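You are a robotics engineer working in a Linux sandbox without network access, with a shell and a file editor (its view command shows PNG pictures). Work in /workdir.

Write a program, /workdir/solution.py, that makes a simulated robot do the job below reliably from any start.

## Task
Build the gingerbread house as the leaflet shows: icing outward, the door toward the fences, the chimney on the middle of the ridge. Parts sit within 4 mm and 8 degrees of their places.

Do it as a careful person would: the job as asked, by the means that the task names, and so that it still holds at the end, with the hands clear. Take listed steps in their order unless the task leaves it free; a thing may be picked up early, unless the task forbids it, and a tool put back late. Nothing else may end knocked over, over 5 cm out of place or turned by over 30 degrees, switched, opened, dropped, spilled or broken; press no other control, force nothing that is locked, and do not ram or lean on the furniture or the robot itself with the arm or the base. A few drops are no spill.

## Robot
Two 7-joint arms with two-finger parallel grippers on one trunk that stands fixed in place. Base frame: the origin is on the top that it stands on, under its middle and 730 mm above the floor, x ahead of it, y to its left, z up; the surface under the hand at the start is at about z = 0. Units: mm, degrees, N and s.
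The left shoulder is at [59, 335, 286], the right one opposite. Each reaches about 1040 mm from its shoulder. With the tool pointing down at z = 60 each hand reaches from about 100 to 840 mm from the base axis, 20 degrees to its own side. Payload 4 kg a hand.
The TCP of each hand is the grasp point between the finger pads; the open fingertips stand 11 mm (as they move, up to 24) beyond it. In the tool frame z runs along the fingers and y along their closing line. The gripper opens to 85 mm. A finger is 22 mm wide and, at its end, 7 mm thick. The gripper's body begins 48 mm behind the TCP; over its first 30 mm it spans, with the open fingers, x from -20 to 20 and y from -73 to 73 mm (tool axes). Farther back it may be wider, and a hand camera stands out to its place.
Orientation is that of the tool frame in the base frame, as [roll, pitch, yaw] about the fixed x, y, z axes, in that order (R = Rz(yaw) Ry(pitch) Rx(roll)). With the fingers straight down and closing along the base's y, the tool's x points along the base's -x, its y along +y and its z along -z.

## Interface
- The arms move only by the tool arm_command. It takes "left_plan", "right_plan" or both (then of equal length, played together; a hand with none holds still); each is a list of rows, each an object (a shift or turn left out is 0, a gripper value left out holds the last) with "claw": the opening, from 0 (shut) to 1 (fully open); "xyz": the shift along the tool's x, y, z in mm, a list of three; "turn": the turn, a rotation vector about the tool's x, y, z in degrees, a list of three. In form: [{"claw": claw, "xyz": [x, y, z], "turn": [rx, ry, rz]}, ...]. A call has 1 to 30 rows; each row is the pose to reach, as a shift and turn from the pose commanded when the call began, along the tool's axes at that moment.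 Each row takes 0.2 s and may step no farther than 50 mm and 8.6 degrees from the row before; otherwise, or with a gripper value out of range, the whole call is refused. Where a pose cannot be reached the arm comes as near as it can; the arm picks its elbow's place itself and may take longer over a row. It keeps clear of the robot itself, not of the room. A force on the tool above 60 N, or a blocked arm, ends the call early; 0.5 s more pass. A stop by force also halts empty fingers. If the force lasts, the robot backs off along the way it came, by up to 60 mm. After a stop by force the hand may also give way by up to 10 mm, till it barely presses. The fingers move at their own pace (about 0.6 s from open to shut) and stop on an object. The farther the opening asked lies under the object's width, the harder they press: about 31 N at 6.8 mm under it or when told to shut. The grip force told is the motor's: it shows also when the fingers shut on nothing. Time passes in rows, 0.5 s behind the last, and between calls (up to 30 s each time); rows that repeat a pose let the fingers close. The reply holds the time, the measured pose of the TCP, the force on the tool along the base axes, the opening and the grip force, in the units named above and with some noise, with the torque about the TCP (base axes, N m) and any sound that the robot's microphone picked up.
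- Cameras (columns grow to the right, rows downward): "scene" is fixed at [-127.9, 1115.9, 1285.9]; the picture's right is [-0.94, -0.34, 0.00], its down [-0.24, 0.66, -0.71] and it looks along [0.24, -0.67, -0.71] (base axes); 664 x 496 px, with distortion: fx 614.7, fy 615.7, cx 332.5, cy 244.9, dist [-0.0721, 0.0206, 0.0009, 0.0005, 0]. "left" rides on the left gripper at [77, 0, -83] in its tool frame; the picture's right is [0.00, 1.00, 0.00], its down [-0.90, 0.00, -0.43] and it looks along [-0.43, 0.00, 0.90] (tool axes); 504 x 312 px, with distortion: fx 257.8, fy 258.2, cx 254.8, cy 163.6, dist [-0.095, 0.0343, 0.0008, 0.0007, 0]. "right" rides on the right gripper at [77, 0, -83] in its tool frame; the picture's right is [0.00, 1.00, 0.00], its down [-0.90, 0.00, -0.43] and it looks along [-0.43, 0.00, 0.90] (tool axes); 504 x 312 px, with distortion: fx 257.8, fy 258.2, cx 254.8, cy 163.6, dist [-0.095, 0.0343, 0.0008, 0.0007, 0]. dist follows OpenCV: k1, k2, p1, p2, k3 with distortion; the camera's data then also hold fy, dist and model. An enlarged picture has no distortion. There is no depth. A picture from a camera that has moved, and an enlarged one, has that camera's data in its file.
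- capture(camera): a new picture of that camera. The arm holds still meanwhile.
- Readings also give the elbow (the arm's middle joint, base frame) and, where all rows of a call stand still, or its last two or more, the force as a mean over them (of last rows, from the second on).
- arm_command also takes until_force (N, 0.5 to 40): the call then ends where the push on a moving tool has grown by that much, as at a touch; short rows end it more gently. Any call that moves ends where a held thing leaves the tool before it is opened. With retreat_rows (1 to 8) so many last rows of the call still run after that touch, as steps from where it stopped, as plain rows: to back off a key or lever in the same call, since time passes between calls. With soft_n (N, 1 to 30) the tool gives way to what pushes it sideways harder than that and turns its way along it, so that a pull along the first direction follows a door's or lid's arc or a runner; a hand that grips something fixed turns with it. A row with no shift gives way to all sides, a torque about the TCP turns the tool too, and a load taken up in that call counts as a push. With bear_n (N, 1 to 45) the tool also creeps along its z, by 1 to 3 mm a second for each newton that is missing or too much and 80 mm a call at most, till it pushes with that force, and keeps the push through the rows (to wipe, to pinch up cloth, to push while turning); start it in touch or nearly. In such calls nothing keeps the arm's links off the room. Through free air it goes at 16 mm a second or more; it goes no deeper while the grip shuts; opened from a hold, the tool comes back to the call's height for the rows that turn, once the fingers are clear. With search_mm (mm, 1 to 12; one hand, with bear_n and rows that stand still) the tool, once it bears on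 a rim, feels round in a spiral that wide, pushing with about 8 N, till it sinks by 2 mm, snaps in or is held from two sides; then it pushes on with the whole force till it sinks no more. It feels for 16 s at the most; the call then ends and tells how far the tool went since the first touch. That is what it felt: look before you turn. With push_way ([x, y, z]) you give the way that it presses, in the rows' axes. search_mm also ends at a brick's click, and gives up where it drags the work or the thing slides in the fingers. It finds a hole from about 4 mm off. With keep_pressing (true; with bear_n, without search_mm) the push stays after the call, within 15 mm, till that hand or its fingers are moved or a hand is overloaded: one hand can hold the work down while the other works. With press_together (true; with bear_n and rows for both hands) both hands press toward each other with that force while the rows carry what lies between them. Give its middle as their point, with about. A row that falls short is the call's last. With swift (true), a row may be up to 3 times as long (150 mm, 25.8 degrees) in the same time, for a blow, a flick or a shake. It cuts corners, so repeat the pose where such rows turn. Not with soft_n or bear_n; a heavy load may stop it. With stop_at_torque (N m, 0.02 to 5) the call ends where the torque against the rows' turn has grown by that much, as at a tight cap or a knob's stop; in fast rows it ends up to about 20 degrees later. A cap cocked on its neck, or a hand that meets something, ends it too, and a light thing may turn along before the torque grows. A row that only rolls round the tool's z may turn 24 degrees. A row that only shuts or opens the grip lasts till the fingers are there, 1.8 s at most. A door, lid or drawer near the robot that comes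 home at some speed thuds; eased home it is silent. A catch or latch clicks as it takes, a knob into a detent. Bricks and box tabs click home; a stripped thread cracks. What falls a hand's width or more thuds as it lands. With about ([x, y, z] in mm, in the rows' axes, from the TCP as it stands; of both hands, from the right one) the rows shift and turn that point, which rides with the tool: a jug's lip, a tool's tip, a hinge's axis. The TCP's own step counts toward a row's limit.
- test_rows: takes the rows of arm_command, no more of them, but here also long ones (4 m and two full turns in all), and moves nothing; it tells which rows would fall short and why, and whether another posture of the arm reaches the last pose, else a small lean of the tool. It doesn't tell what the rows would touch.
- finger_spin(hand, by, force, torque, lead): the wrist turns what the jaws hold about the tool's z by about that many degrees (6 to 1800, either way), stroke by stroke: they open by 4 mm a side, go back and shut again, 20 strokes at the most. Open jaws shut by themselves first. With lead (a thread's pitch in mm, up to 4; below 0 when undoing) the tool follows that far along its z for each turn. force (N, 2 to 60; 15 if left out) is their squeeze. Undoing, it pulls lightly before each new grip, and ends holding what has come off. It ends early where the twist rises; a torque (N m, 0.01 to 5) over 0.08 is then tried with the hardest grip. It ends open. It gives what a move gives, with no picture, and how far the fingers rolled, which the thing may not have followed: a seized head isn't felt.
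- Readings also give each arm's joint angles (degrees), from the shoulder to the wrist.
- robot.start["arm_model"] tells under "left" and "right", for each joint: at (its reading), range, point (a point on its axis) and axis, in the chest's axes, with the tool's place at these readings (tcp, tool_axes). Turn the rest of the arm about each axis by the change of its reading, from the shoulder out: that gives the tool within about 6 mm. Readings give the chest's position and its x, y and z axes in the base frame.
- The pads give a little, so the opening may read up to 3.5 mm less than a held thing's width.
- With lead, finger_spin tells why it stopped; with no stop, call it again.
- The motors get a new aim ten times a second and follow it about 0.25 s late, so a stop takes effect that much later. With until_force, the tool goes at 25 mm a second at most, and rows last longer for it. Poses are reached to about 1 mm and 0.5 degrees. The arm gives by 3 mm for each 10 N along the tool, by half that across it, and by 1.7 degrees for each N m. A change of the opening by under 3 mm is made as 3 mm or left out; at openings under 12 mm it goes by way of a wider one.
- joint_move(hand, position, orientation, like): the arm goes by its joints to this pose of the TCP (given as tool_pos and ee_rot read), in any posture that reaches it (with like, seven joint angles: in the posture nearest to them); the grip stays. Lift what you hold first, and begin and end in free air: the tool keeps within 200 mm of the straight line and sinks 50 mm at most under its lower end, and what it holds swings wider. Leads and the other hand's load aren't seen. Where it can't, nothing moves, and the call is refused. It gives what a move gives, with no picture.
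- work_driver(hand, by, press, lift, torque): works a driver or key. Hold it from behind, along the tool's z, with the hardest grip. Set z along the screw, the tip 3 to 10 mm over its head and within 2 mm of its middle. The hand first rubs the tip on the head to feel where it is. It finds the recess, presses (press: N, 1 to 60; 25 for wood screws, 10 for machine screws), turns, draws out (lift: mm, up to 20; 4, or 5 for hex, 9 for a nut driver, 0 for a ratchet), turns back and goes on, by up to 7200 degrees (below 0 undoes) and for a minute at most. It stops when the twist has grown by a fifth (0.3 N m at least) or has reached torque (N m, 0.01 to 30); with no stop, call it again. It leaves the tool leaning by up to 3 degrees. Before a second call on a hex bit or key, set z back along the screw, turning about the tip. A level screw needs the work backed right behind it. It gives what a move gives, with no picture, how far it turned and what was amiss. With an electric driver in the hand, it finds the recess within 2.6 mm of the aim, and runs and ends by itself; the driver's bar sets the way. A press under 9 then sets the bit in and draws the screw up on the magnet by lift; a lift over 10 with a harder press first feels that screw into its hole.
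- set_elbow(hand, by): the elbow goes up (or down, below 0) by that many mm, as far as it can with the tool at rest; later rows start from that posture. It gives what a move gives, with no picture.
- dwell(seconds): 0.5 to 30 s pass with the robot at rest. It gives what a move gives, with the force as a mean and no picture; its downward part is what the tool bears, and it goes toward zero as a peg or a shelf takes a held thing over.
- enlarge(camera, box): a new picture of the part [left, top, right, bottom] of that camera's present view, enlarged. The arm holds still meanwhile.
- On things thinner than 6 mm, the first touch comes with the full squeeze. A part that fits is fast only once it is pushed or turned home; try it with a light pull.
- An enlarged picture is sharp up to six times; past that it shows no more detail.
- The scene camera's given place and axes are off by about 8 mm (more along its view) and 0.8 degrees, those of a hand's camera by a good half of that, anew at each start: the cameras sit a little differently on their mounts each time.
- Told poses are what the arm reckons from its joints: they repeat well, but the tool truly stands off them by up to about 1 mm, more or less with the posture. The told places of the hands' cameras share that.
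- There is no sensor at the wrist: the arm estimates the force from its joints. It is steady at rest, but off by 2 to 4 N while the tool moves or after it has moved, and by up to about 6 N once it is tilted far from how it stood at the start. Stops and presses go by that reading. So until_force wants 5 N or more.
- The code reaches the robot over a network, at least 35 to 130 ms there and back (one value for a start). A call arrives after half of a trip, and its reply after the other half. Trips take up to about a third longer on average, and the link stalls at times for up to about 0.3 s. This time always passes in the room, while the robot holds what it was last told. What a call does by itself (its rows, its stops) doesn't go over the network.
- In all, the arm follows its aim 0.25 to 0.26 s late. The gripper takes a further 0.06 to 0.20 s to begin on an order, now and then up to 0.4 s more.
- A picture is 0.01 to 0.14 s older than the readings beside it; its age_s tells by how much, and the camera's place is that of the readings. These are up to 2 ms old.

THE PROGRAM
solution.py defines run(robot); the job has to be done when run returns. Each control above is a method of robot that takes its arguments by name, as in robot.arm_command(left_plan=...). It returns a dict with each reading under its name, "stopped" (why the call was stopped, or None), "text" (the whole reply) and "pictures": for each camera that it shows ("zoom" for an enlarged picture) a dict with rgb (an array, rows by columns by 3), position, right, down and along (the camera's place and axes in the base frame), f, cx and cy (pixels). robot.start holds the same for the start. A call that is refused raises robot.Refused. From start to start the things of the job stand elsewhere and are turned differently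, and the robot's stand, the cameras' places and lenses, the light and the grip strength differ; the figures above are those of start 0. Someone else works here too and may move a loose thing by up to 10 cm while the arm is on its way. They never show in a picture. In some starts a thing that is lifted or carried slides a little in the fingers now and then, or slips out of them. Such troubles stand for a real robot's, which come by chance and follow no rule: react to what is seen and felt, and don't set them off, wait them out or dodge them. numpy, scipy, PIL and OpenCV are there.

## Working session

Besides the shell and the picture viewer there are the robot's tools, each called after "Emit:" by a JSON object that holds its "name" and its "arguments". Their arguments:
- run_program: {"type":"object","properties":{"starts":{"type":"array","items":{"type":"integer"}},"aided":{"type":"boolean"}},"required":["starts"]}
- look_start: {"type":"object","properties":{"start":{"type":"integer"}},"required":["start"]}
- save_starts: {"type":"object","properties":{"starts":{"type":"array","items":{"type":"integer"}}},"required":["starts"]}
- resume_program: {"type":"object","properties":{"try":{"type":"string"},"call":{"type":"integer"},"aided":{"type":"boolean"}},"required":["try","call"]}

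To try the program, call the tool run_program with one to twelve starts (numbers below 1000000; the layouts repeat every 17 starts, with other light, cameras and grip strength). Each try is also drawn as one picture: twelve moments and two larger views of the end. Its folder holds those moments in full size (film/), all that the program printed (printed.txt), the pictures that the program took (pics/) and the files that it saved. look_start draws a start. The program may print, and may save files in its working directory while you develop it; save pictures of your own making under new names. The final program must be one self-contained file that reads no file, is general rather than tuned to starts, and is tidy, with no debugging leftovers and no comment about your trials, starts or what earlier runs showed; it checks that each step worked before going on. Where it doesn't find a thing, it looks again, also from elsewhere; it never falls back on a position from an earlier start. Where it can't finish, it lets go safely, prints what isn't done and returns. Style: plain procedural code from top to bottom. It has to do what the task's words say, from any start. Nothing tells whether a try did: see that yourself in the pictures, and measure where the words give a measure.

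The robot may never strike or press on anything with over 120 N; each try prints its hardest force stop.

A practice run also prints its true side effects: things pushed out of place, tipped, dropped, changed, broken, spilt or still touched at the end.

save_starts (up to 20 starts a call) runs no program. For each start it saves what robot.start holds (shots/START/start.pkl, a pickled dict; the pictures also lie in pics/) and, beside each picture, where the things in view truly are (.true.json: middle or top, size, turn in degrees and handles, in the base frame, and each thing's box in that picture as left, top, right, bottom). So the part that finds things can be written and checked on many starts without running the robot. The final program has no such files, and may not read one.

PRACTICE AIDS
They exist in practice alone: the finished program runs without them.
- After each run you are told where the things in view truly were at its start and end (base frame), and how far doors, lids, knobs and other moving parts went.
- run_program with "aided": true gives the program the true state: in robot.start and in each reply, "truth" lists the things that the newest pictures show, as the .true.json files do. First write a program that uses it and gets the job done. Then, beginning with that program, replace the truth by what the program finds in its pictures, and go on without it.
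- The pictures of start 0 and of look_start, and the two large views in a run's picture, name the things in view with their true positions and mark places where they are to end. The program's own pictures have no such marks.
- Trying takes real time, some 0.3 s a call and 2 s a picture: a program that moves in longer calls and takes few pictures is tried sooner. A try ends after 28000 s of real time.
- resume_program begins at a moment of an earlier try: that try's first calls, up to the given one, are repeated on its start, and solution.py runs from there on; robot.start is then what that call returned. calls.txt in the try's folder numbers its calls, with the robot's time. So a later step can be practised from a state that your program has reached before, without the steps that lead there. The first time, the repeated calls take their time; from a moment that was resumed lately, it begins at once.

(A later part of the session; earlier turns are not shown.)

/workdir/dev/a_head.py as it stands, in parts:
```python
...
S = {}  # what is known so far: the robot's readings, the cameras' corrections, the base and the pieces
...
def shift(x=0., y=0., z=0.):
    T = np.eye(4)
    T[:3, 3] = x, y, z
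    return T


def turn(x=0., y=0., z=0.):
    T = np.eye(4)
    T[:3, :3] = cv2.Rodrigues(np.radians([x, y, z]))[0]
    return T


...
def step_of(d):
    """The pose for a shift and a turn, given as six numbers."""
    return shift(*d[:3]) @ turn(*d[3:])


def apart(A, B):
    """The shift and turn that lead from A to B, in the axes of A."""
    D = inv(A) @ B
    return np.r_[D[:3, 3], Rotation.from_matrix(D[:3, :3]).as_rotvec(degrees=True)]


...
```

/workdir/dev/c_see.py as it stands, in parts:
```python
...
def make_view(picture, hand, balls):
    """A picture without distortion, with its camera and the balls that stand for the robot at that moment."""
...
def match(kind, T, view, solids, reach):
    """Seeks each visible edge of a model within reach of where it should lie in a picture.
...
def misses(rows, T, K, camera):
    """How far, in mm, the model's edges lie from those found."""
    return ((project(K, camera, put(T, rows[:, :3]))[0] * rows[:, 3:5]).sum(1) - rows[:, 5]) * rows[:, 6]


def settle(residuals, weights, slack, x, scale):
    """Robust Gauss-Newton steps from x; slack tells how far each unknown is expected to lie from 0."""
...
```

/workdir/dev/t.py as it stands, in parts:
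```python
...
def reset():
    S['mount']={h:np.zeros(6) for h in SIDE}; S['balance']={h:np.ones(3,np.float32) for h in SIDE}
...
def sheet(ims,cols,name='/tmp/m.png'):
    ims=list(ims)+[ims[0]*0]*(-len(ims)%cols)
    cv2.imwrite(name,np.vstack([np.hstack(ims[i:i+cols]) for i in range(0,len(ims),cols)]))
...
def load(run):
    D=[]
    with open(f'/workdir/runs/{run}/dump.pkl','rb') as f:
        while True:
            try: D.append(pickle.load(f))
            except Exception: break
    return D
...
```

```bash
cd /workdir && cat > dev/c3.py <<'E'
exec(open('/workdir/dev/t.py').read())
C=pickle.load(open('/workdir/dev/cal.pkl','rb'))
def cal(hand,views,base,vs=.15,zs=10,bias=1e-3,rs=1e-3,ws=1):
    n=len(views)
    x=np.zeros(13+6*n)
    slack=np.r_[[5]*3,[.8]*3,20,20,zs,.05,.05,10,bias,([vs]*3+[rs]*3)*n]
    def camera(x,i): return shift(*x[13+6*i:16+6*i])@views[i]['told']@step_of(x[:6])@turn(*x[16+6*i:19+6*i])
    for reach in (12,8,5,3,2,1.5):
        for i,v in enumerate(views): v['camera']=camera(x,i)
        found=[match('base',base@step_of(x[6:12]),v,[],reach) for v in views]
        def residuals(x):
            pose=base@step_of(x[6:12])
            return np.concatenate([misses(r,pose,views[i]['K'],camera(x,i))+x[12]*r[:,6] for i,r in enumerate(found)])
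        w=np.concatenate([r[:,7] for r in found])
        x=settle(residuals,w*ws,slack,x,reach/2.5)
    return x,base@step_of(x[6:12]),np.mean((w>.2)&(np.abs(residuals(x))<.8))
def prep(c,hand):
    reset(); S['balance'][hand]=c['balance']
    return [make_view({**d['pic'],'rgb':cv2.imdecode(d['pic']['rgb'],1)},hand,d['balls'].astype(float)) for d in c['raw']]
if __name__=='__main__':
    VAR=eval(sys.argv[1]); res={k:[] for k in range(len(VAR))}
    for (st,hand),c in C.items():
        V=prep(c,hand); B=shift(c['true'][0],c['true'][1],34); line=[]
        for k,kw in enumerate(VAR):
            x,b,sh=cal(hand,V,shift(3,-2,0)@B,**kw); e=apart(B,b)[[0,1,2,5]]; res[k].append(np.r_[e,sh])
            line.append('%s %.2f b%.1f'%(e.round(1),sh,x[12]))
        if np.abs(res[0][-1][:3]).max()>.9 or res[0][-1][4]<.93: print(st,hand[0],' | '.join(line),flush=True)
    for k,kw in enumerate(VAR):
        r=np.array(res[k]); print(kw,'mean',r.mean(0),'sd',r.std(0),'max',np.abs(r).max(0))
E
(python3 dev/c3.py "[{},{'bias':1}]" > /tmp/a.txt &) ; python3 dev/c3.py "[{},{'bias':1,'vs':.5,'rs':.1}]" > /tmp/b.txt; sleep 2; cat /tmp/a.txt /tmp/b.txt
```

```text
start192 r [-0.1 -0.2  1.4  0.5] 0.96 b0.0 | [-0.1 -0.2  1.5  0.2] 0.98 b0.5
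start192 l [ 0.2  0.   0.6 -0.1] 0.92 b0.0 | [ 0.2 -0.   0.1 -0.1] 0.99 b0.6
start197 r [-0.6 -0.9  0.1 -0.1] 1.00 b0.0 | [-0.6 -0.9  0.  -0. ] 1.00 b0.3
start197 l [-0.9  0.2  1.9 -0.4] 0.85 b0.0 | [-0.8  0.2  1.9 -0.2] 1.00 b0.7
start226 l [-0.7 -0.5  1.1 -0.1] 0.98 b0.0 | [-0.7 -0.5  1.2 -0.1] 1.00 b0.5
start244 l [-0.9 -0.2  0.9 -0.2] 1.00 b0.0 | [-0.9 -0.2  0.9 -0.2] 1.00 b0.3
start2007 r [-0.1 -0.3  1.1 -0.3] 0.98 b0.0 | [-0.1 -0.4  0.9 -0.3] 0.99 b0.4
start2016 l [-0.5  0.1  1.   0.1] 1.00 b0.0 | [-0.5  0.1  0.8  0.1] 1.00 b0.4
start3009 r [-1.2  0.2 -0.2  0.1] 0.96 b0.0 | [-1.1  0.2 -0.2  0.1] 0.99 b0.6
start3025 r [-0.9 -0.1 -0.3 -0.2] 1.00 b0.0 | [-0.9 -0.1 -0.3 -0.2] 1.00 b0.2
start3026 r [-0.1  0.   0.3 -0.3] 0.87 b0.0 | [-0.1 -0.  -0.1 -0.1] 0.99 b0.7
start3042 r [-1.1 -0.5  0.9 -0.2] 1.00 b0.0 | [-1.1 -0.5  0.8 -0.2] 1.00 b0.3
start3043 l [-0.1  0.2 -0.4 -0.2] 0.91 b0.0 | [-0.   0.1 -0.4 -0.2] 1.00 b0.7
start4009 r [-1.8 -0.6  3.  -0.7] 0.84 b0.0 | [-1.8 -0.6  2.7 -0.5] 1.00 b0.7
{} mean [-0.24 -0.08  0.27 -0.07  0.97] sd [0.48 0.35 0.72 0.23 0.04] max [1.81 0.91 3.05 0.68 1.  ]
{'bias': 1} mean [-0.24 -0.07  0.21 -0.07  1.  ] sd [0.47 0.34 0.69 0.17 0.  ] max [1.76 0.9  2.73 0.52 1.  ]
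start192 r [-0.1 -0.2  1.4  0.5] 0.96 b0.0 | [-0.2 -0.   0.2 -0. ] 0.98 b0.5
start192 l [ 0.2  0.   0.6 -0.1] 0.92 b0.0 | [ 0.1  0.1 -0.9 -0.1] 0.99 b0.6
start197 r [-0.6 -0.9  0.1 -0.1] 1.00 b0.0 | [-0.5 -0.8 -0.1 -0. ] 1.00 b0.3
start197 l [-0.9  0.2  1.9 -0.4] 0.85 b0.0 | [-0.7  0.2  0.3  0. ] 1.00 b0.7
start226 l [-0.7 -0.5  1.1 -0.1] 0.98 b0.0 | [-0.7 -0.5  0.2 -0.1] 1.00 b0.5
start244 l [-0.9 -0.2  0.9 -0.2] 1.00 b0.0 | [-0.8 -0.2  1.  -0.2] 1.00 b0.3
start2007 r [-0.1 -0.3  1.1 -0.3] 0.98 b0.0 | [-0.1 -0.4  1.2 -0.3] 0.99 b0.4
start2016 l [-0.5  0.1  1.   0.1] 1.00 b0.0 | [-0.5  0.1  1.2  0. ] 1.00 b0.4
start3009 r [-1.2  0.2 -0.2  0.1] 0.96 b0.0 | [-1.   0.2 -0.2  0.1] 0.99 b0.6
start3025 r [-0.9 -0.1 -0.3 -0.2] 1.00 b0.0 | [-0.7 -0.1  0.4  0. ] 1.00 b0.2
start3026 r [-0.1  0.   0.3 -0.3] 0.87 b0.0 | [-0.1 -0.1 -0.2 -0.1] 0.99 b0.7
start3042 r [-1.1 -0.5  0.9 -0.2] 1.00 b0.0 | [-0.8 -0.4  0.4 -0.1] 1.00 b0.3
start3043 l [-0.1  0.2 -0.4 -0.2] 0.91 b0.0 | [-0.2  0.1 -0.5 -0.1] 1.00 b0.7
start4009 r [-1.8 -0.6  3.  -0.7] 0.84 b0.0 | [-1.6 -0.4  2.6 -0.1] 1.00 b0.7
{} mean [-0.24 -0.08  0.27 -0.07  0.97] sd [0.48 0.35 0.72 0.23 0.04] max [1.81 0.91 3.05 0.68 1.  ]
{'bias': 1, 'vs': 0.5, 'rs': 0.1} mean [-0.23 -0.06  0.07 -0.04  1.  ] sd [0.41 0.29 0.65 0.1  0.  ] max [1.58 0.75 2.55 0.28 1.  ]
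```

```bash
cd /workdir && (python3 dev/c3.py "[{'bias':1,'vs':.5,'rs':.1},{'bias':1,'vs':.5,'rs':.1,'zs':.5}]" > /tmp/a.txt &) ; python3 dev/c3.py "[{'bias':1,'vs':.5,'rs':.1},{'bias':1,'vs':.5,'zs':.5}]" > /tmp/b.txt; sleep 3; cat /tmp/a.txt /tmp/b.txt; grep -n "fir" runs/051_start4009/log.txt | head -5; awk '$1>=480 && $1<=560' runs/051_start4009/log.txt | cut -c1-210 | head -40
```

```text
start192 l [ 0.1  0.1 -0.9 -0.1] 0.99 b0.6 | [ 0.1  0.  -0.1 -0.1] 0.99 b0.6
start244 l [-0.8 -0.2  1.  -0.2] 1.00 b0.3 | [-0.8 -0.2  0.1 -0.2] 1.00 b0.3
start2007 r [-0.1 -0.4  1.2 -0.3] 0.99 b0.4 | [-0.1 -0.4  0.1 -0.3] 0.99 b0.4
start2016 l [-0.5  0.1  1.2  0. ] 1.00 b0.4 | [-0.4  0.1  0.1  0. ] 1.00 b0.4
start3009 r [-1.   0.2 -0.2  0.1] 0.99 b0.6 | [-1.   0.2 -0.   0.1] 0.99 b0.6
start3014 l [-0.3 -0.  -1.   0. ] 1.00 b0.3 | [-0.4 -0.  -0.1  0. ] 1.00 b0.3
start3042 l [-0.3 -0.1  0.9 -0.1] 1.00 b0.6 | [-0.3 -0.1  0.1 -0.1] 0.99 b0.6
start4009 r [-1.6 -0.4  2.6 -0.1] 1.00 b0.7 | [-1.5 -0.4  0.2 -0.1] 1.00 b0.7
{'bias': 1, 'vs': 0.5, 'rs': 0.1} mean [-0.23 -0.06  0.07 -0.04  1.  ] sd [0.41 0.29 0.65 0.1  0.  ] max [1.58 0.75 2.55 0.28 1.  ]
{'bias': 1, 'vs': 0.5, 'rs': 0.1, 'zs': 0.5} mean [-0.23 -0.06  0.01 -0.04  1.  ] sd [0.39 0.29 0.07 0.1  0.  ] max [1.49 0.75 0.25 0.27 1.  ]
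start192 l [ 0.1  0.1 -0.9 -0.1] 0.99 b0.6 | [ 0.2  0.  -0.1 -0.1] 0.99 b0.6
start244 l [-0.8 -0.2  1.  -0.2] 1.00 b0.3 | [-0.9 -0.2  0.1 -0.2] 1.00 b0.3
start2007 r [-0.1 -0.4  1.2 -0.3] 0.99 b0.4 | [-0.1 -0.4  0.2 -0.2] 0.99 b0.4
start2016 l [-0.5  0.1  1.2  0. ] 1.00 b0.4 | [-0.5  0.1  0.2 -0. ] 1.00 b0.4
start3009 r [-1.   0.2 -0.2  0.1] 0.99 b0.6 | [-1.1  0.2 -0.   0.1] 0.99 b0.6
start3014 l [-0.3 -0.  -1.   0. ] 1.00 b0.3 | [-0.3  0.  -0.1 -0. ] 1.00 b0.3
start3042 l [-0.3 -0.1  0.9 -0.1] 1.00 b0.6 | [-0.4 -0.1  0.1 -0.1] 0.99 b0.6
start4009 r [-1.6 -0.4  2.6 -0.1] 1.00 b0.7 | [-1.7 -0.5  0.4 -0.2] 1.00 b0.7
{'bias': 1, 'vs': 0.5, 'rs': 0.1} mean [-0.23 -0.06  0.07 -0.04  1.  ] sd [0.41 0.29 0.65 0.1  0.  ] max [1.58 0.75 2.55 0.28 1.  ]
{'bias': 1, 'vs': 0.5, 'zs': 0.5} mean [-0.23 -0.07  0.02 -0.05  1.  ] sd [0.46 0.34 0.09 0.1  0.  ] max [1.69 0.87 0.4  0.24 1.  ]
8:  99   likely fir ['1.44 [ 306 -302   52]', '1.29 [306 339  52]', '0.31 [ 150 -275   52]', '0.02 [479  91  52]']
19:  99 stock left fir [306.4 339.1  52.4] [0.1 0.1 1. ]
20:  99 stock right fir [ 306.1 -301.9   52.5] [ 0.1  0.1 -0.3]
25: 128   confirm True v[30, 31] n1 sure 0.73 moved [-0.5 -0.3  0.9  0.1 -0.1  0.1] true [420, 290, 76] yaw -90 tilt 0 err [ 2.2 -0.4 -0.2]
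39: 178   confirm True v[44, 45] n1 sure 0.86 moved [ 0.2 -0.5  0.1  0.5  0.3 -0. ] true [422, -250, 76] yaw -90 tilt 0 err [-0.9  0.   1.7]
 480     held v[132, 133] n1 sure 0.77 moved [ 0.3  0.  -0.1  0.   0.1  0. ] | goal [-2.   0.3  3.6  0.1  0.2  0.1] true [317, -26, 132] yaw 90 tilt 40 err [-1.   0.8  0.9]
 480   lined True [ 0.5  0.3 -0.4  0.1  0.2  0.1]
 481     held v[134, 135] n1 sure 0.80 moved [ 0.1 -0.1  0.1 -0.2 -0.2 -0.1] | goal [-0.4 -0.1  1.  -0.1 -0.  -0.1] true [317, -25, 129] yaw 90 tilt 40 err [-1.4  0.3  1. ]
 481   sink right roof True [ 0.1 -0.1  0.6 -0.1 -0.  -0.1] 6.2
 484   let go left 20.0/6.2 85.1/0.0 > 32.9/0.0 85.1/0.1
 486   sits right roof True [0.4 0.6] v[136, 137] n1 sure 0.83 moved [ 0.6  0.  -1.3  0.4  0.  -0.4] true [317, -24, 127] yaw 89 tilt 40 err [-1.4 -0.3  1.6]
 486 == chimney call 316 real 502
 498   confirm True v[138, 139] n1 sure 0.91 moved [ 0.8 -1.   2.5  0.5  1.7  0.8] true [368, 409, 36] yaw -64 tilt 0 err [-0.1  0.3 -1.3]
 498   grip left w 28.5 lean 0 yaw -64
 507   still True v140 [-0.  -0.1  0.  -0.   0.1  0.1] true [368, 409, 36] yaw -64 tilt 0 err [-0.   0.2 -1.3]
 513   still True v141 [ 0.   0.  -0.1  0.  -0.1 -0. ] true [368, 409, 36] yaw -64 tilt 0 err [-0.   0.2 -1.4]
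 515   squeeze True 28.5 aside 0.0>0.4 24.6:27.4/7.9
 526     held v[142, 143] n1 sure 0.79 moved [-1.1 -0.   0.4 -0.9  0.2  0.1] | goal [-0.9 -0.2 31.4 -0.9  0.2  0.1] true [316, 19, 203] yaw -90 tilt 1 err [-0.7  0.5 -0.2]
 529     held v[144, 145] n1 sure 0.82 moved [-0.1 -0.1 -0.2 -0.1  0.1  0.2] | goal [-0.1 -0.1  6.6 -0.3  0.2  0.3] true [317, 19, 179] yaw -90 tilt 0 err [-1.   0.3 -1. ]
 529   lined True [-0.1 -0.1 -0.4 -0.3  0.2  0.3]
 531     held v[146, 147] n1 sure 0.80 moved [ 0.1 -0.2 -0.1  0.  -0.1  0. ] | goal [-0.2 -0.1  1.  -0.3  0.2  0.3] true [317, 19, 173] yaw -90 tilt 0 err [-1.   0.3 -0.7]
 531   sink chimney True [-0.2 -0.1  0.5 -0.3  0.2  0.3] 7.6
 533   let go left 27.4/7.6 85.1/0.1 > 40.3/0.1 85.1/0.1
 536   sits chimney True [1.7 3. ] v[148, 149] n1 sure 0.86 moved [ 2.6  0.2 -2.1 -0.  -3.  -1.1] true [317, 20, 170] yaw -91 tilt 0 err [ 0.3 -0.5  0.1]
 536 == left fir call 348 real 549
 549   confirm True v[150, 151] n8 sure 0.50 moved [-0.5 -0.9  0.7  0.1 -0.1 -0.1] true [307, 340, 53] yaw -90 tilt 0 err [ 0.3  0.3 -0.1]
 549   grip right w 7 lean 8 yaw -90
```

```bash
cd /workdir && awk '$1>=549 && $1<=800' runs/051_start4009/log.txt | sed -E 's/ +/ /g; s/ yaw -?[0-9]+//' | cut -c1-200 | head -90
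```

```text
 549 confirm True v[150, 151] n8 sure 0.50 moved [-0.5 -0.9 0.7 0.1 -0.1 -0.1] true [307, 340, 53] tilt 0 err [ 0.3 0.3 -0.1]
 549 grip right w 7 lean 8
 571 still True v152 [-0.1 0. 0. -0. 0. -0.3] true [307, 340, 53] tilt 0 err [ 0.2 0.3 -0. ]
 575 still True v153 [-0.5 -0.8 0.2 -0.6 0.1 -2. ] true [307, 340, 53] tilt 0 err [-0.1 -0. 0.1]
 576 squeeze True 7 aside -0.4>-0.2 6.2:6.7/2.3
 586 held v[154, 155] n21 sure 0.64 moved [ 1.2 0.4 1.9 1.1 -0.3 0.8] | goal [ 1.2 0.8 43.7 1.3 -0.3 0.7] true [233, 117, 104] tilt 1 err [-0.2 0.8 1.4]
 590 held v[156, 157] n21 sure 0.64 moved [ 0.3 0.2 -0. 0.2 -0.3 -0. ] | goal [ 0.1 0.5 17.7 0.5 -0.3 0.2] true [232, 118, 78] tilt 1 err [-0.2 0.1 1.4]
 590 lined True [ 0.1 0.5 -0.3 0.5 -0.3 0.2]
 593 held v[158, 159] n21 sure 0.60 moved [ 0.4 -0.4 0.2 -0.2 -0.5 0.1] | goal [ 0.3 -0. 9.6 0.3 -0.8 0.3] true [231, 118, 70] tilt 0 err [ 0.6 -0.3 1.3]
 596 held v[160, 161] n21 sure 0.59 moved [-0.2 0. -0.2 -0. 0.1 0.2] | goal [ 0.5 -0.3 1.1 0.2 -0.7 0.5] true [232, 118, 61] tilt 0 err [-0.1 -0.5 1.8]
 596 sink left fir True [ 0.5 -0.3 1.1 0.2 -0.7 0.5] 2.9
 600 let go right 85.1/0.0 6.7/2.9 > 85.1/0.1 18.9/0.0
 603 sits left fir True [1.4 1.4] v[162, 163] n1 sure 0.68 moved [ 0.5 0.4 0.2 0.7 -0.3 -0.8] true [232, 117, 61] tilt 0 err [0.1 0.4 2. ]
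 603 == right fir call 387 real 617
 616 confirm True v[164, 165] n8 sure 0.57 moved [ 1.2 -0.4 2.5 -0.3 0.6 1.1] true [307, -300, 53] tilt 0 err [-0.8 1.6 2.1]
 616 grip right w 7 lean 15
 622 still True v166 [-0.1 -0.1 -0. -0.1 0.1 -0.1] true [307, -300, 53] tilt 0 err [-0.9 1.5 2.1]
 627 still True v167 [ 0.1 0. 0. 0. -0. 0.2] true [307, -300, 53] tilt 0 err [-0.8 1.5 2.1]
 631 squeeze True 7 aside -0.1>0.1 6.2:6.7/0.8 6.0:6.7/2.1
 641 held v[168, 169] n1 sure 0.74 moved [-0.3 -0.9 -1.1 0.8 -0.4 -0.3] | goal [ 0.3 -0.9 65.2 0.7 -0.6 -0.1] true [231, -80, 125] tilt 1 err [-0.9 0.6 1.9]
 645 held v[170, 171] n1 sure 0.72 moved [ 0.6 -0.7 0.4 -0.4 -0.2 0.6] | goal [ 0.4 -1.1 18.6 -0.4 -0.2 0.4] true [231, -79, 78] tilt 0 err [-0.5 0.1 2.3]
 646 held v[172, 173] n1 sure 0.71 moved [ 0.5 -0.1 0.4 -0.2 -0. 0.3] | goal [-0.5 0. 18. -0.2 0.2 0.3] true [231, -78, 77] tilt 1 err [-1.1 0.1 2.8]
 646 lined True [-0.5 0. 0. -0.2 0.2 0.3]
 648 held v[174, 175] n1 sure 0.71 moved [ 0.5 -0.9 1.4 -0.6 -0.3 0.3] | goal [ 1.5 -0.9 11.4 -0.7 -0.2 0.7] true [232, -78, 69] tilt 1 err [-0.4 -0.5 4.2]
 650 held v[176, 177] n1 sure 0.69 moved [ 0.3 0.8 2.6 1.5 -0.2 -0.1] | goal [ 1.6 -0. 3.1 0.8 -0.5 0.6] true [232, -78, 61] tilt 0 err [-0.5 -0.7 3.8]
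 650 sink right fir False [ 1.6 -0. 3.1 0.8 -0.5 0.6] 2.0
 652 held v[178, 179] n1 sure 0.71 moved [-0.8 0.4 -2. -0.1 -0.2 -0.5] | goal [ 0.3 0.4 20.5 0.8 -0.5 0.1] true [231, -78, 80] tilt 0 err [-0.8 -0.2 2.3]
 653 held v[180, 181] n1 sure 0.68 moved [ 0.2 -0.3 -0.1 -0. -0.1 0.1] | goal [ 0.6 0.1 18.4 0. 0.1 0.1] true [232, -77, 77] tilt 1 err [-1.1 -0.9 3.2]
 653 lined True [-0.4 0.1 0.4 0. 0.1 0.1]
 655 held v[182, 183] n1 sure 0.70 moved [ 0.5 -0.6 1.4 -0. 0. 0.2] | goal [ 1.7 -0.2 10.1 -0. 0.1 0.3] true [232, -77, 68] tilt 1 err [ 0. -1.2 3.8]
 657 held v[184, 185] n1 sure 0.70 moved [0. 0.1 2. 0.1 0.4 0.1] | goal [ 1.7 -0.1 3.2 0.1 0.5 0.4] true [232, -77, 61] tilt 1 err [ 0.3 -1.2 3.9]
 657 sink right fir False [ 1.7 -0.1 3.2 0.1 0.5 0.4] 1.8
 658 held v[186, 187] n1 sure 0.72 moved [-0.9 0.9 -1.5 0.4 0.1 -0.5] | goal [ 0.9 0.7 19.9 0.6 0.6 -0.1] true [232, -77, 79] tilt 1 err [-0.5 -0.7 2.6]
 660 held v[188, 189] n1 sure 0.70 moved [-0.1 -0.4 -0.2 -0.4 -0. 0. ] | goal [-1.6 -0.3 17.7 -0.5 0. -0.2] true [230, -78, 77] tilt 1 err [-1.3 0.1 2.4]
 660 lined True [-0.6 -0.3 -0.3 -0.5 0. -0.2]
 662 held v[190, 191] n1 sure 0.69 moved [ 0.4 -0. 5.3 0.8 0.7 0.7] | goal [-1. 0.1 16.1 0.3 0.8 0.5] true [230, -77, 75] tilt 0 err [-0.2 -1.1 2.9]
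 662 sink right fir False [-1. 0.1 16.1 0.3 0.8 0.5] 2.1
 663 held v[192, 193] n1 sure 0.68 moved [-0.7 0.8 -0.7 -0. -0.2 -0.6] | goal [-2.1 0.4 22.3 0.2 0.7 -0.1] true [230, -78, 82] tilt 0 err [-1.4 0.2 2. ]
 664 held v[194, 195] n1 sure 0.71 moved [ 0.1 -0.5 -0. 0. -0.1 -0.1] | goal [-0.3 0.8 17.9 -0.1 0.2 -0.1] true [231, -77, 78] tilt 0 err [-0.9 -0.2 1.7]
 664 lined True [-0.3 -0.3 -0.1 -0.1 0.2 -0.1]
 666 held v[196, 197] n1 sure 0.69 moved [ 0.5 -0.5 1.2 -0.1 0.2 0.4] | goal [ 0.8 0.3 10.4 -0.1 0.4 0.2] true [231, -77, 69] tilt 1 err [ 0.3 -0.7 3.1]
 666 #453 arm_command ['stopped in row 6 (right hand): the force on the tool changed by as much as was asked; the commanded pose now l']
 668 held v[198, 199] n1 sure 0.67 moved [-0. -0.3 -0.9 -0.1 -0.1 0. ] | goal [ 1. -0.6 2.7 -0.3 0.1 0.3] true [231, -78, 62] tilt 1 err [ 0.3 -0.4 2.5]
 668 sink right fir False [ 1. -0.6 2.7 -0.3 0.1 0.3] 1.9
 670 held v[200, 201] n1 sure 0.72 moved [-0.3 -0. -2.1 -0.3 0. -0.4] | goal [-0.4 -0.3 16.1 -0.4 0.1 -0.1] true [231, -78, 75] tilt 1 err [-1.1 -0.1 2.8]
 671 held v[202, 203] n1 sure 0.71 moved [-0.1 -0.2 -0.2 -0.2 -0.1 -0. ] | goal [-0.2 -0.5 17.8 -0.6 0.1 -0.2] true [231, -78, 77] tilt 1 err [-0.9 -0.1 2.5]
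 671 lined True [-0.2 0.6 -0.2 -0.6 0.1 -0.2]
 673 held v[204, 205] n1 sure 0.69 moved [ 0.3 0.1 0.4 0.1 -0.2 -0. ] | goal [ 0.7 -1.2 9.9 -0.6 -0.2 -0.1] true [231, -79, 69] tilt 1 err [-0.2 0.2 2.7]
 675 held v[206, 207] n21 sure 0.65 moved [ 1.3 -0.7 2. -0.2 -0.4 0.6] | goal [ 1.6 -1.6 3.4 -0.8 -0.6 0.5] true [231, -78, 61] tilt 1 err [ 0.3 -1.1 4.2]
 675 sink right fir False [ 1.6 -1.6 3.4 -0.8 -0.6 0.5] 3.0
 678 held v[208, 209] n1 sure 0.75 moved [-0.9 0.8 -3. 0.4 0.1 -0.7] | goal [-0.6 -0.6 17.3 -0.3 -0.3 -0.3] true [230, -78, 76] tilt 0 err [-0.6 -0.5 3. ]
 679 held v[210, 211] n1 sure 0.72 moved [-0.5 -0. -0.1 0.2 0.2 -0.1] | goal [ 0.5 0.9 17.8 0.2 0.2 0.1] true [232, -77, 77] tilt 1 err [-1.1 -0.4 2.5]
 680 held v[212, 213] n1 sure 0.72 moved [ 0.1 -0. 0. -0.2 0.1 0.2] | goal [ 1.3 1.5 17.8 0. 0.2 0.3] true [232, -76, 77] tilt 0 err [-0.3 -0.6 2.5]
 681 held v[214, 215] n1 sure 0.72 moved [ 0.1 -0.1 0.2 0. 0. 0.1] | goal [ 1.3 1.4 18. 0.1 0.2 0.3] true [232, -76, 77] tilt 1 err [-0.3 -0.7 2.7]
 681 lined True [-0.5 0.6 -0. 0.1 0.2 0.3]
 683 held v[216, 217] n1 sure 0.70 moved [ 0.3 -0.8 1.4 -1. 0.2 0.1] | goal [ 1.8 -0.2 10.5 -0.9 0.4 0.4] true [232, -77, 69] tilt 0 err [ 0.4 -0.6 3.2]
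 685 held v[218, 219] n21 sure 0.62 moved [-0. -0.4 2.1 0.3 0.3 0.2] | goal [ 1.8 -0. 3.2 -0.6 0.8 0.6] true [233, -77, 61] tilt 0 err [-0.4 -0.7 4. ]
 685 sink right fir False [ 1.8 -0. 3.2 -0.6 0.8 0.6] 2.3
 688 held v[220, 221] n1 sure 0.74 moved [-0.5 0.4 -1.6 0.4 -0.1 -0.6] | goal [ 1. 0.4 20.6 -0.1 0.7 0. ] true [232, -77, 80] tilt 0 err [-0.3 -0.5 2.3]
 689 held v[222, 223] n1 sure 0.73 moved [-0.2 0.3 0.4 0.1 0. -0.1] | goal [-3.4 -0.3 18. 0.1 0.3 -0.1] true [228, -78, 77] tilt 0 err [-0.9 -0.4 2.8]
 690 held v[224, 225] n1 sure 0.68 moved [-0.3 0.1 -0.3 -0.1 -0.1 -0.2] | goal [-2.4 -1. 17.8 -0.2 -0.1 -0.3] true [229, -79, 78] tilt 0 err [-1.2 0.1 1.5]
 690 lined True [-0.6 -0.2 -0.2 -0.2 -0.1 -0.3]
 690 #495 arm_command ['stopped in row 5 (right hand): the held thing left the tool; the commanded pose is now the measured one']
 692 HITCH it slipped out of the fingers
 710 likely fir ['0.97 [279 -45 52]', '0.43 [ 145 -221 52]', '0.42 [346 -66 52]', '0.34 [250 -91 52]']
 730 likely fir ['3.31 [253 -88 52]', '0.12 [443 16 12]', '0.06 [ 83 -289 14]', '0.03 [421 -10 14]']
 735 confirm False v[236] n8 sure 0.00 moved [-2.3 -1.5 2. -1.3 4.1 3.3] true [251, -86, 61] tilt 3 err [ 2.1 -1.6 -8.6]
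 754 likely fir ['0.56 [263 135 52]', '0.38 [234 106 52]', '0.28 [237 73 52]', '0.08 [363 75 52]']
 762 confirm False v[243] n8 sure 0.00 moved [ 0.4 6.2 1.1 6.8 -2.1 1.5] true [251, -86, 61] tilt 3 err [28.2 41.4 -8.6]
 767 confirm False v[244] n8 sure 0.00 moved [ 0.7 -1. -0.1 1.2 1. 2.3] true [234, 108, 61] tilt 0 err [29. 27.3 -8.6]
 783 likely fir ['0.61 [366 -58 14]', '0.33 [267 -44 52]', '0.22 [153 16 13]', '0.01 [120 16 13]']
 792 confirm False v[251, 252] n8 sure 0.11 moved [ 7.9 23.6 23.8 122.3 3.3 -130.7] true [251, -86, 61] tilt 3 err [115.4 28.1 -47.4]
```

```bash
cd /workdir && cat dev/e_move.py
```

```text
# ---------------------------------------------------------------- room to move

def standing(but=None):
    """The solids of the base, the racks and the pieces whose places are known."""
    return (solids_of('base', S['base']) + [s for p in S['pieces'] for s in p['rack']]
            + [s for p in S['pieces'] if p['T'] is not None and p is not but for s in solids_of(p['kind'], p['T'])])


def room_gap(balls):
    """How far balls stay from the table, the board and the bounds of the work space around the base."""
    x, y, _ = put(inv(S['base']), balls[:, :3]).T
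    z = balls[:, 2]
    board = np.max([np.abs(x - 25) - 150, np.abs(y) - 400, z - BOARD], 0)
    sides = np.minimum(np.interp(x, [0, 80, 160, 260], [660, 590, 520, 480]) - y, y + 620)
    dresser = np.max([12 - x, 458 - y, z - 212], 0)
    leaflet = np.maximum((160 + .72 * z - x) / 1.232, np.maximum(z - 330, np.abs(y - 70) - 250))
    behind = np.maximum(205 - x, z - 120)
    return np.min([z - 130 * S['unseen'], board, sides, dresser, leaflet, behind, 430 - x], 0) - balls[:, 3]


def ball_gap(balls, others):
    """How far each ball stays from some others."""
    return (cdist(balls[:, :3], others[:, :3]) - others[:, 3]).min(1) - balls[:, 3]


def solid_gap(balls, solids):
    """How far each ball stays from some solids, up to 50 mm."""
    gap = np.full(len(balls), 50.)
    for s, T in solids:
        p = (balls[:, :3] - T[:3, 3]) @ T[:3, :3]
        near = np.flatnonzero(np.maximum(s['box'][0] - p, p - s['box'][1]).max(1) - balls[:, 3] < gap)
        if len(near):
            gap[near] = np.minimum(gap[near], slab_gap(s, p[near]) - balls[near, 3])
    return gap


def arm_at(hand, q, riding):
    T, elbow = pose_of(hand, q)
    return np.vstack([moved_balls(T, riding), link_balls(hand, T, elbow)])


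def gaps(hand, postures, riding, solids, robot=STAND):
    """The least room that an arm has in each posture, with balls riding on its tool."""
    balls = np.vstack([arm_at(hand, q, riding) for q in postures])
    gap = np.min([room_gap(balls), solid_gap(balls, solids), ball_gap(balls, robot)], 0)
    return gap.reshape(len(postures), -1).min(1)


def postures_along(hand, poses):
    """Postures along the straight lines through some poses, or None where the arm cannot follow them."""
    postures = [joints_for(hand, poses[0])]
    for A, B in zip(poses, poses[1:]):
        d = apart(A, B)
        postures += [joints_for(hand, A @ step_of(d * s)) for s in np.linspace(0, 1, int(np.abs(d).max() / 6) + 2)[1:]]
    if all(q is not None for q in postures) and np.abs(np.diff(postures, axis=0)).max(initial=0) < 25:
        return postures


def room_along(hand, poses, riding, solids):
    """The least room along the straight lines through some poses; a joint near its limit counts as little room."""
    postures = postures_along(hand, poses)
    return min(gaps(hand, postures, riding, solids).min(), 2 * leeway(np.array(postures)) - 2) if postures else -99.


def stand_off(hand, T, way, riding, solids):
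    """The nearest pose along a way from T in which the arm has room all round, or None."""
    for distance in range(24, 190, 12):
        q = joints_for(hand, along_way(T, way, distance))
        if q is None:
            return None
        if gaps(hand, [q], riding, solids)[0] > 18:
            return along_way(T, way, distance)


def loaded(opening, kind, in_hand):
    return np.vstack([hand_balls(opening), moved_balls(in_hand, MODELS[kind]['skin'])])


def riding_on(hand):
    """Balls for a gripper and what it holds, in the tool's frame."""
    piece, opening = S['held'].get(hand), S['reading'][hand + '_opening']
    return loaded(opening, piece['kind'], piece['in hand']) if piece else hand_balls(opening)


def rest_of_robot(hand):
    """Balls for the stand, the other arm with its load, and the room which that arm is about to need."""
    other = OTHER[hand]
    return np.vstack([STAND, arm_balls(other), moved_balls(tool(other), riding_on(other)), *S['claimed'][other]])


def raised(hand, q, height):
    """A posture with the tool lifted to a height: straight up where the arm can do that, else from the shoulder."""
    T = pose_of(hand, q)[0]
    if T[2, 3] > height - 15:
        return q
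    straight = joints_for(hand, shift(z=height - T[2, 3]) @ T)
    if straight is not None and np.abs(straight - q).max() < 90:
        return straight
    while pose_of(hand, q)[0][2, 3] < height and q[1] > LIMITS[0, 1] + 5:
        q = q - [0, 3, 0, 0, 0, 0, 0]
    return q


def route(hand, T, effort=300):
    """Postures that lead to a pose by a short, low way with room to spare, or None."""
    start, end = np.array(S['reading'][hand + '_joint angles']), joints_for(hand, T)
    if end is None:
        return None
    scene = riding_on(hand), standing(S['held'].get(hand)), rest_of_robot(hand)
    first, last = gaps(hand, [start, end], *scene)
    if last < 2:
        return None

    def clear(a, b):
        path = np.linspace(a, b, int(np.abs(b - a).max() / 2.5) + 2)
        need = np.minimum(*(min(gap / 2, gap - 3) + np.abs(path - q).max(1) / 2
                            for gap, q in ((first, start), (last, end))))
        return all((gaps(hand, path[i::4], *scene) > np.minimum(need[i::4], 25)).all()
                   for i in range(min(4, len(path))))

    if clear(start, end):
        return legs([start, end])
    lifts = np.array([raised(hand, q, height) for q in (start, end) for height in range(120, 540, 50)])
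    around = np.vstack([lifts, lifts, (lifts + lifts[::-1]) / 2, np.tile([*PARKS[0], end[6]], (12, 1))])
    detours = np.clip(S['dice'].normal(around, [20, 12, 0, 15, 30, 25, 30]), *LIMITS)
    vias = np.unique(np.vstack([lifts, detours]), axis=0)
    stops = np.vstack([start, end, vias[gaps(hand, vias, *scene) > 20]])
    toll = [0, 0] + [10 + pose_of(hand, q)[0][2, 3] / 10 for q in stops[2:]]
    length = cdist(stops, stops, 'chebyshev') + cdist(stops, stops, 'cityblock') / 10
    queue, reached = [(0., 0., [0])], set()
    while queue and effort:
        _, cost, way = heappop(queue)
        if way[-1] not in reached:
            effort -= 1
            if len(way) == 1 or clear(*stops[way[-2:]]):
                if way[-1] == 1:
                    return legs(stops[way])
                reached.add(way[-1])
                for i, more in enumerate(cost + length[way[-1]] + toll):
                    heappush(queue, (more + 1.5 * length[i, 1], more, way + [i]))


def legs(stops):
    """Splits a way through postures into legs of at most 100 degrees."""
    return [q for a, b in zip(stops, stops[1:]) for q in np.linspace(a, b, int(np.abs(b - a).max() / 100) + 2)[1:]]


# ---------------------------------------------------------------- moving

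def act(control, **arguments):
    """Calls a control, takes in the readings, and sees that nothing has left the fingers. Tells why it stopped."""
    try:
        reading = S['reading'] = getattr(S['robot'], control)(**arguments)
    except S['robot'].Refused as refusal:
        raise Refusal(str(refusal))
    for hand, piece in list(S['held'].items()):
        piece['T'] = tool(hand) @ piece['in hand']
        force, narrower = reading[hand + '_grasp_force'], reading[hand + '_opening'] < piece['opening'] - .2
        if (force < 1 and narrower) or (force < 2 and 'left the tool' in (reading['stopped'] or '')):
            del S['held'][hand]
            piece['last seen'], piece['T'], S['aim'] = piece['T'], None, {h: tool(h) for h in SIDE}
            raise Hitch('it slipped out of the fingers')
    return reading['stopped']


def jaws(hand, opening):
    if S['jaws'][hand] != min(opening, 85):
        S['jaws'][hand] = min(opening, 85)
        act('arm_command', **{hand + '_plan': [{'claw': S['jaws'][hand] / 85}] * 2})


def glide(hand, T, pace=12., feel=False):
    """Goes straight to a pose, in rows of `pace` mm; with feel it stops at a touch. Tells whether it got there."""
    start = S['aim'][hand]
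    d = apart(start, T)
    length = np.linalg.norm(d[:3])
    n = min(int(max(length / pace, np.linalg.norm(d[3:]) / 4)) + 1, 30)
    rows = [{'xyz': list(d[:3] * s), 'turn': list(d[3:] * s)} for s in np.linspace(0, 1, n + 1)[1:]]
    stopped = act('arm_command', **{hand + '_plan': rows}, **({'until_force': 7} if feel else {}))
    if not stopped:
        S['aim'][hand] = T
    elif "on the row's line" in stopped and length > 1:
        S['aim'][hand] = between(start, T, np.clip(apart(start, tool(hand))[:3] @ d[:3] / length ** 2, 0, 1))
    else:
        S['aim'][hand] = tool(hand)
    return not stopped


def follow(hand, stops):
    """Goes through some postures; a leg that the robot refuses is taken in halves."""
    for q in stops:
        now, T = np.array(S['reading'][hand + '_joint angles']), pose_of(hand, q)[0]
        try:
            stopped = act('joint_move', hand=hand, position=list(T[:3, 3]), like=list(q),
                          orientation=list(Rotation.from_matrix(T[:3, :3]).as_euler('xyz', degrees=True)))
        except Refusal:
            if np.abs(q - now).max() < 20:
                raise
            follow(hand, [(now + q) / 2, q])
            continue
        S['aim'][hand] = T
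        if stopped or np.abs(apart(T, tool(hand))).max() > 5:
            S['aim'][hand] = tool(hand)
            raise Hitch('the arm was stopped on its way')


def park(hand, posture=PARKS[0]):
    """Takes a hand up and out of the other one's way, the other one first where that is in its way."""
    S['claimed'][OTHER[hand]] = []
    for mover in (hand, OTHER[hand], hand):
        T = pose_of(mover, [*posture, np.clip(S['reading'][mover + '_joint angles'][6], -150, 150)])[0]
        stops = [] if np.abs(apart(T, tool(mover))).max() < 15 else route(mover, T)
        if stops is not None:
            follow(mover, stops)
            if mover == hand:
                return
    raise Hitch('no way to clear the %s hand' % hand)


def travel(hand, T):
    """Takes a hand to a pose by a free way, and the other hand out of that way if need be."""
    stops = route(hand, T)
    for posture in PARKS:
        if not stops and OTHER[hand] not in S['held']:
            park(OTHER[hand], posture)
            stops = route(hand, T)
    if not stops:
        raise Hitch('no free way for the %s hand' % hand)
    follow(hand, stops)


def claim(hand, poses, riding):
    """Keeps the other arm out of the room that this one needs at these poses."""
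    room = np.vstack([arm_at(hand, joints_for(hand, T), riding) for T in poses])
    for posture in PARKS:
        if ball_gap(room, arm_balls(OTHER[hand])).min() < 30:
            park(OTHER[hand], posture)
    S['claimed'][hand] = [room]
```

```bash
cd /workdir && sed -n '493,503p' runs/051_start4009/calls.txt; cat > dev/c4.py <<'E'
exec(open('/workdir/dev/t.py').read())
D=load('051_start4009')
raw={d['id']:d for d in D if d['tag']=='view'}
ims=[]
for i in (224,225,226,227,228,229):
    d=raw[i]; im=cv2.imdecode(d['pic']['rgb'],1)[...,::-1]; s=min(500/im.shape[1],400/im.shape[0]); im=cv2.resize(im,None,fx=s,fy=s); o=np.zeros((400,500,3),np.uint8); o[:im.shape[0],:im.shape[1]]=im
    cv2.putText(o,'%d %s t%.0f'%(i,d['hand'],d['t']),(3,14),0,.5,(0,255,0),1); ims.append(o)
    print(i,round(d['t']),[(t['name'][-7:],[int(c) for c in t['centre']],t['yaw'],t['tilt']) for t in d['truth'] if t['name'][-4:] in('base','roof',' fir','mney')])
sheet(ims,3)
E
python3 dev/c4.py
```

```text
493 690.0 s enlarge
494 690.1 s enlarge
495 691.6 s arm_command
496 695.3 s joint_move
497 697.1 s arm_command
498 699.5 s joint_move
499 699.6 s capture
500 699.7 s enlarge
501 705.2 s joint_move
502 710.5 s joint_move
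503 710.6 s capture
224 690 [('ead fir', [232, 117, 61], -89.0, 0), ('ead fir', [229, -79, 78], -91.0, 0), ('ad roof', [318, 63, 127], 90.0, 40), ('ad roof', [317, -25, 127], 90.0, 40), ('chimney', [318, 19, 170], -90.0, 0), ('ed base', [282, 20, 23], -90.0, 0)]
225 690 [('ead fir', [232, 117, 61], -89.0, 0), ('ead fir', [229, -79, 78], -91.0, 0), ('ad roof', [318, 63, 127], 90.0, 40), ('ad roof', [317, -25, 127], 90.0, 40), ('chimney', [318, 19, 170], -90.0, 0), ('ed base', [282, 20, 23], -90.0, 0)]
226 700 [('ead fir', [234, 108, 61], -85.0, 0), ('ead fir', [251, -86, 61], -86.0, 3), ('ad roof', [307, 139, 63], -5.0, 39), ('ad roof', [391, -123, 45], 1.0, 6), ('chimney', [384, 279, 36], 134.0, 73), ('ed base', [292, 15, 23], -86.0, 0)]
227 700 [('ead fir', [234, 108, 61], -85.0, 0), ('ead fir', [251, -86, 61], -86.0, 3), ('ad roof', [307, 139, 63], -5.0, 39), ('ad roof', [391, -123, 45], 1.0, 6), ('chimney', [384, 279, 36], 134.0, 73), ('ed base', [292, 15, 23], -86.0, 0)]
228 710 [('ead fir', [234, 108, 61], -85.0, 0), ('ead fir', [251, -86, 61], -86.0, 3), ('ad roof', [307, 139, 63], -5.0, 39), ('ad roof', [391, -123, 45], 1.0, 6), ('chimney', [384, 279, 36], 134.0, 73), ('ed base', [292, 15, 23], -86.0, 0)]
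229 710 [('ead fir', [234, 108, 61], -85.0, 0), ('ead fir', [251, -86, 61], -86.0, 3), ('ad roof', [307, 139, 63], -5.0, 39), ('ad roof', [391, -123, 45], 1.0, 6), ('chimney', [384, 279, 36], 134.0, 73), ('ed base', [292, 15, 23], -86.0, 0)]
```

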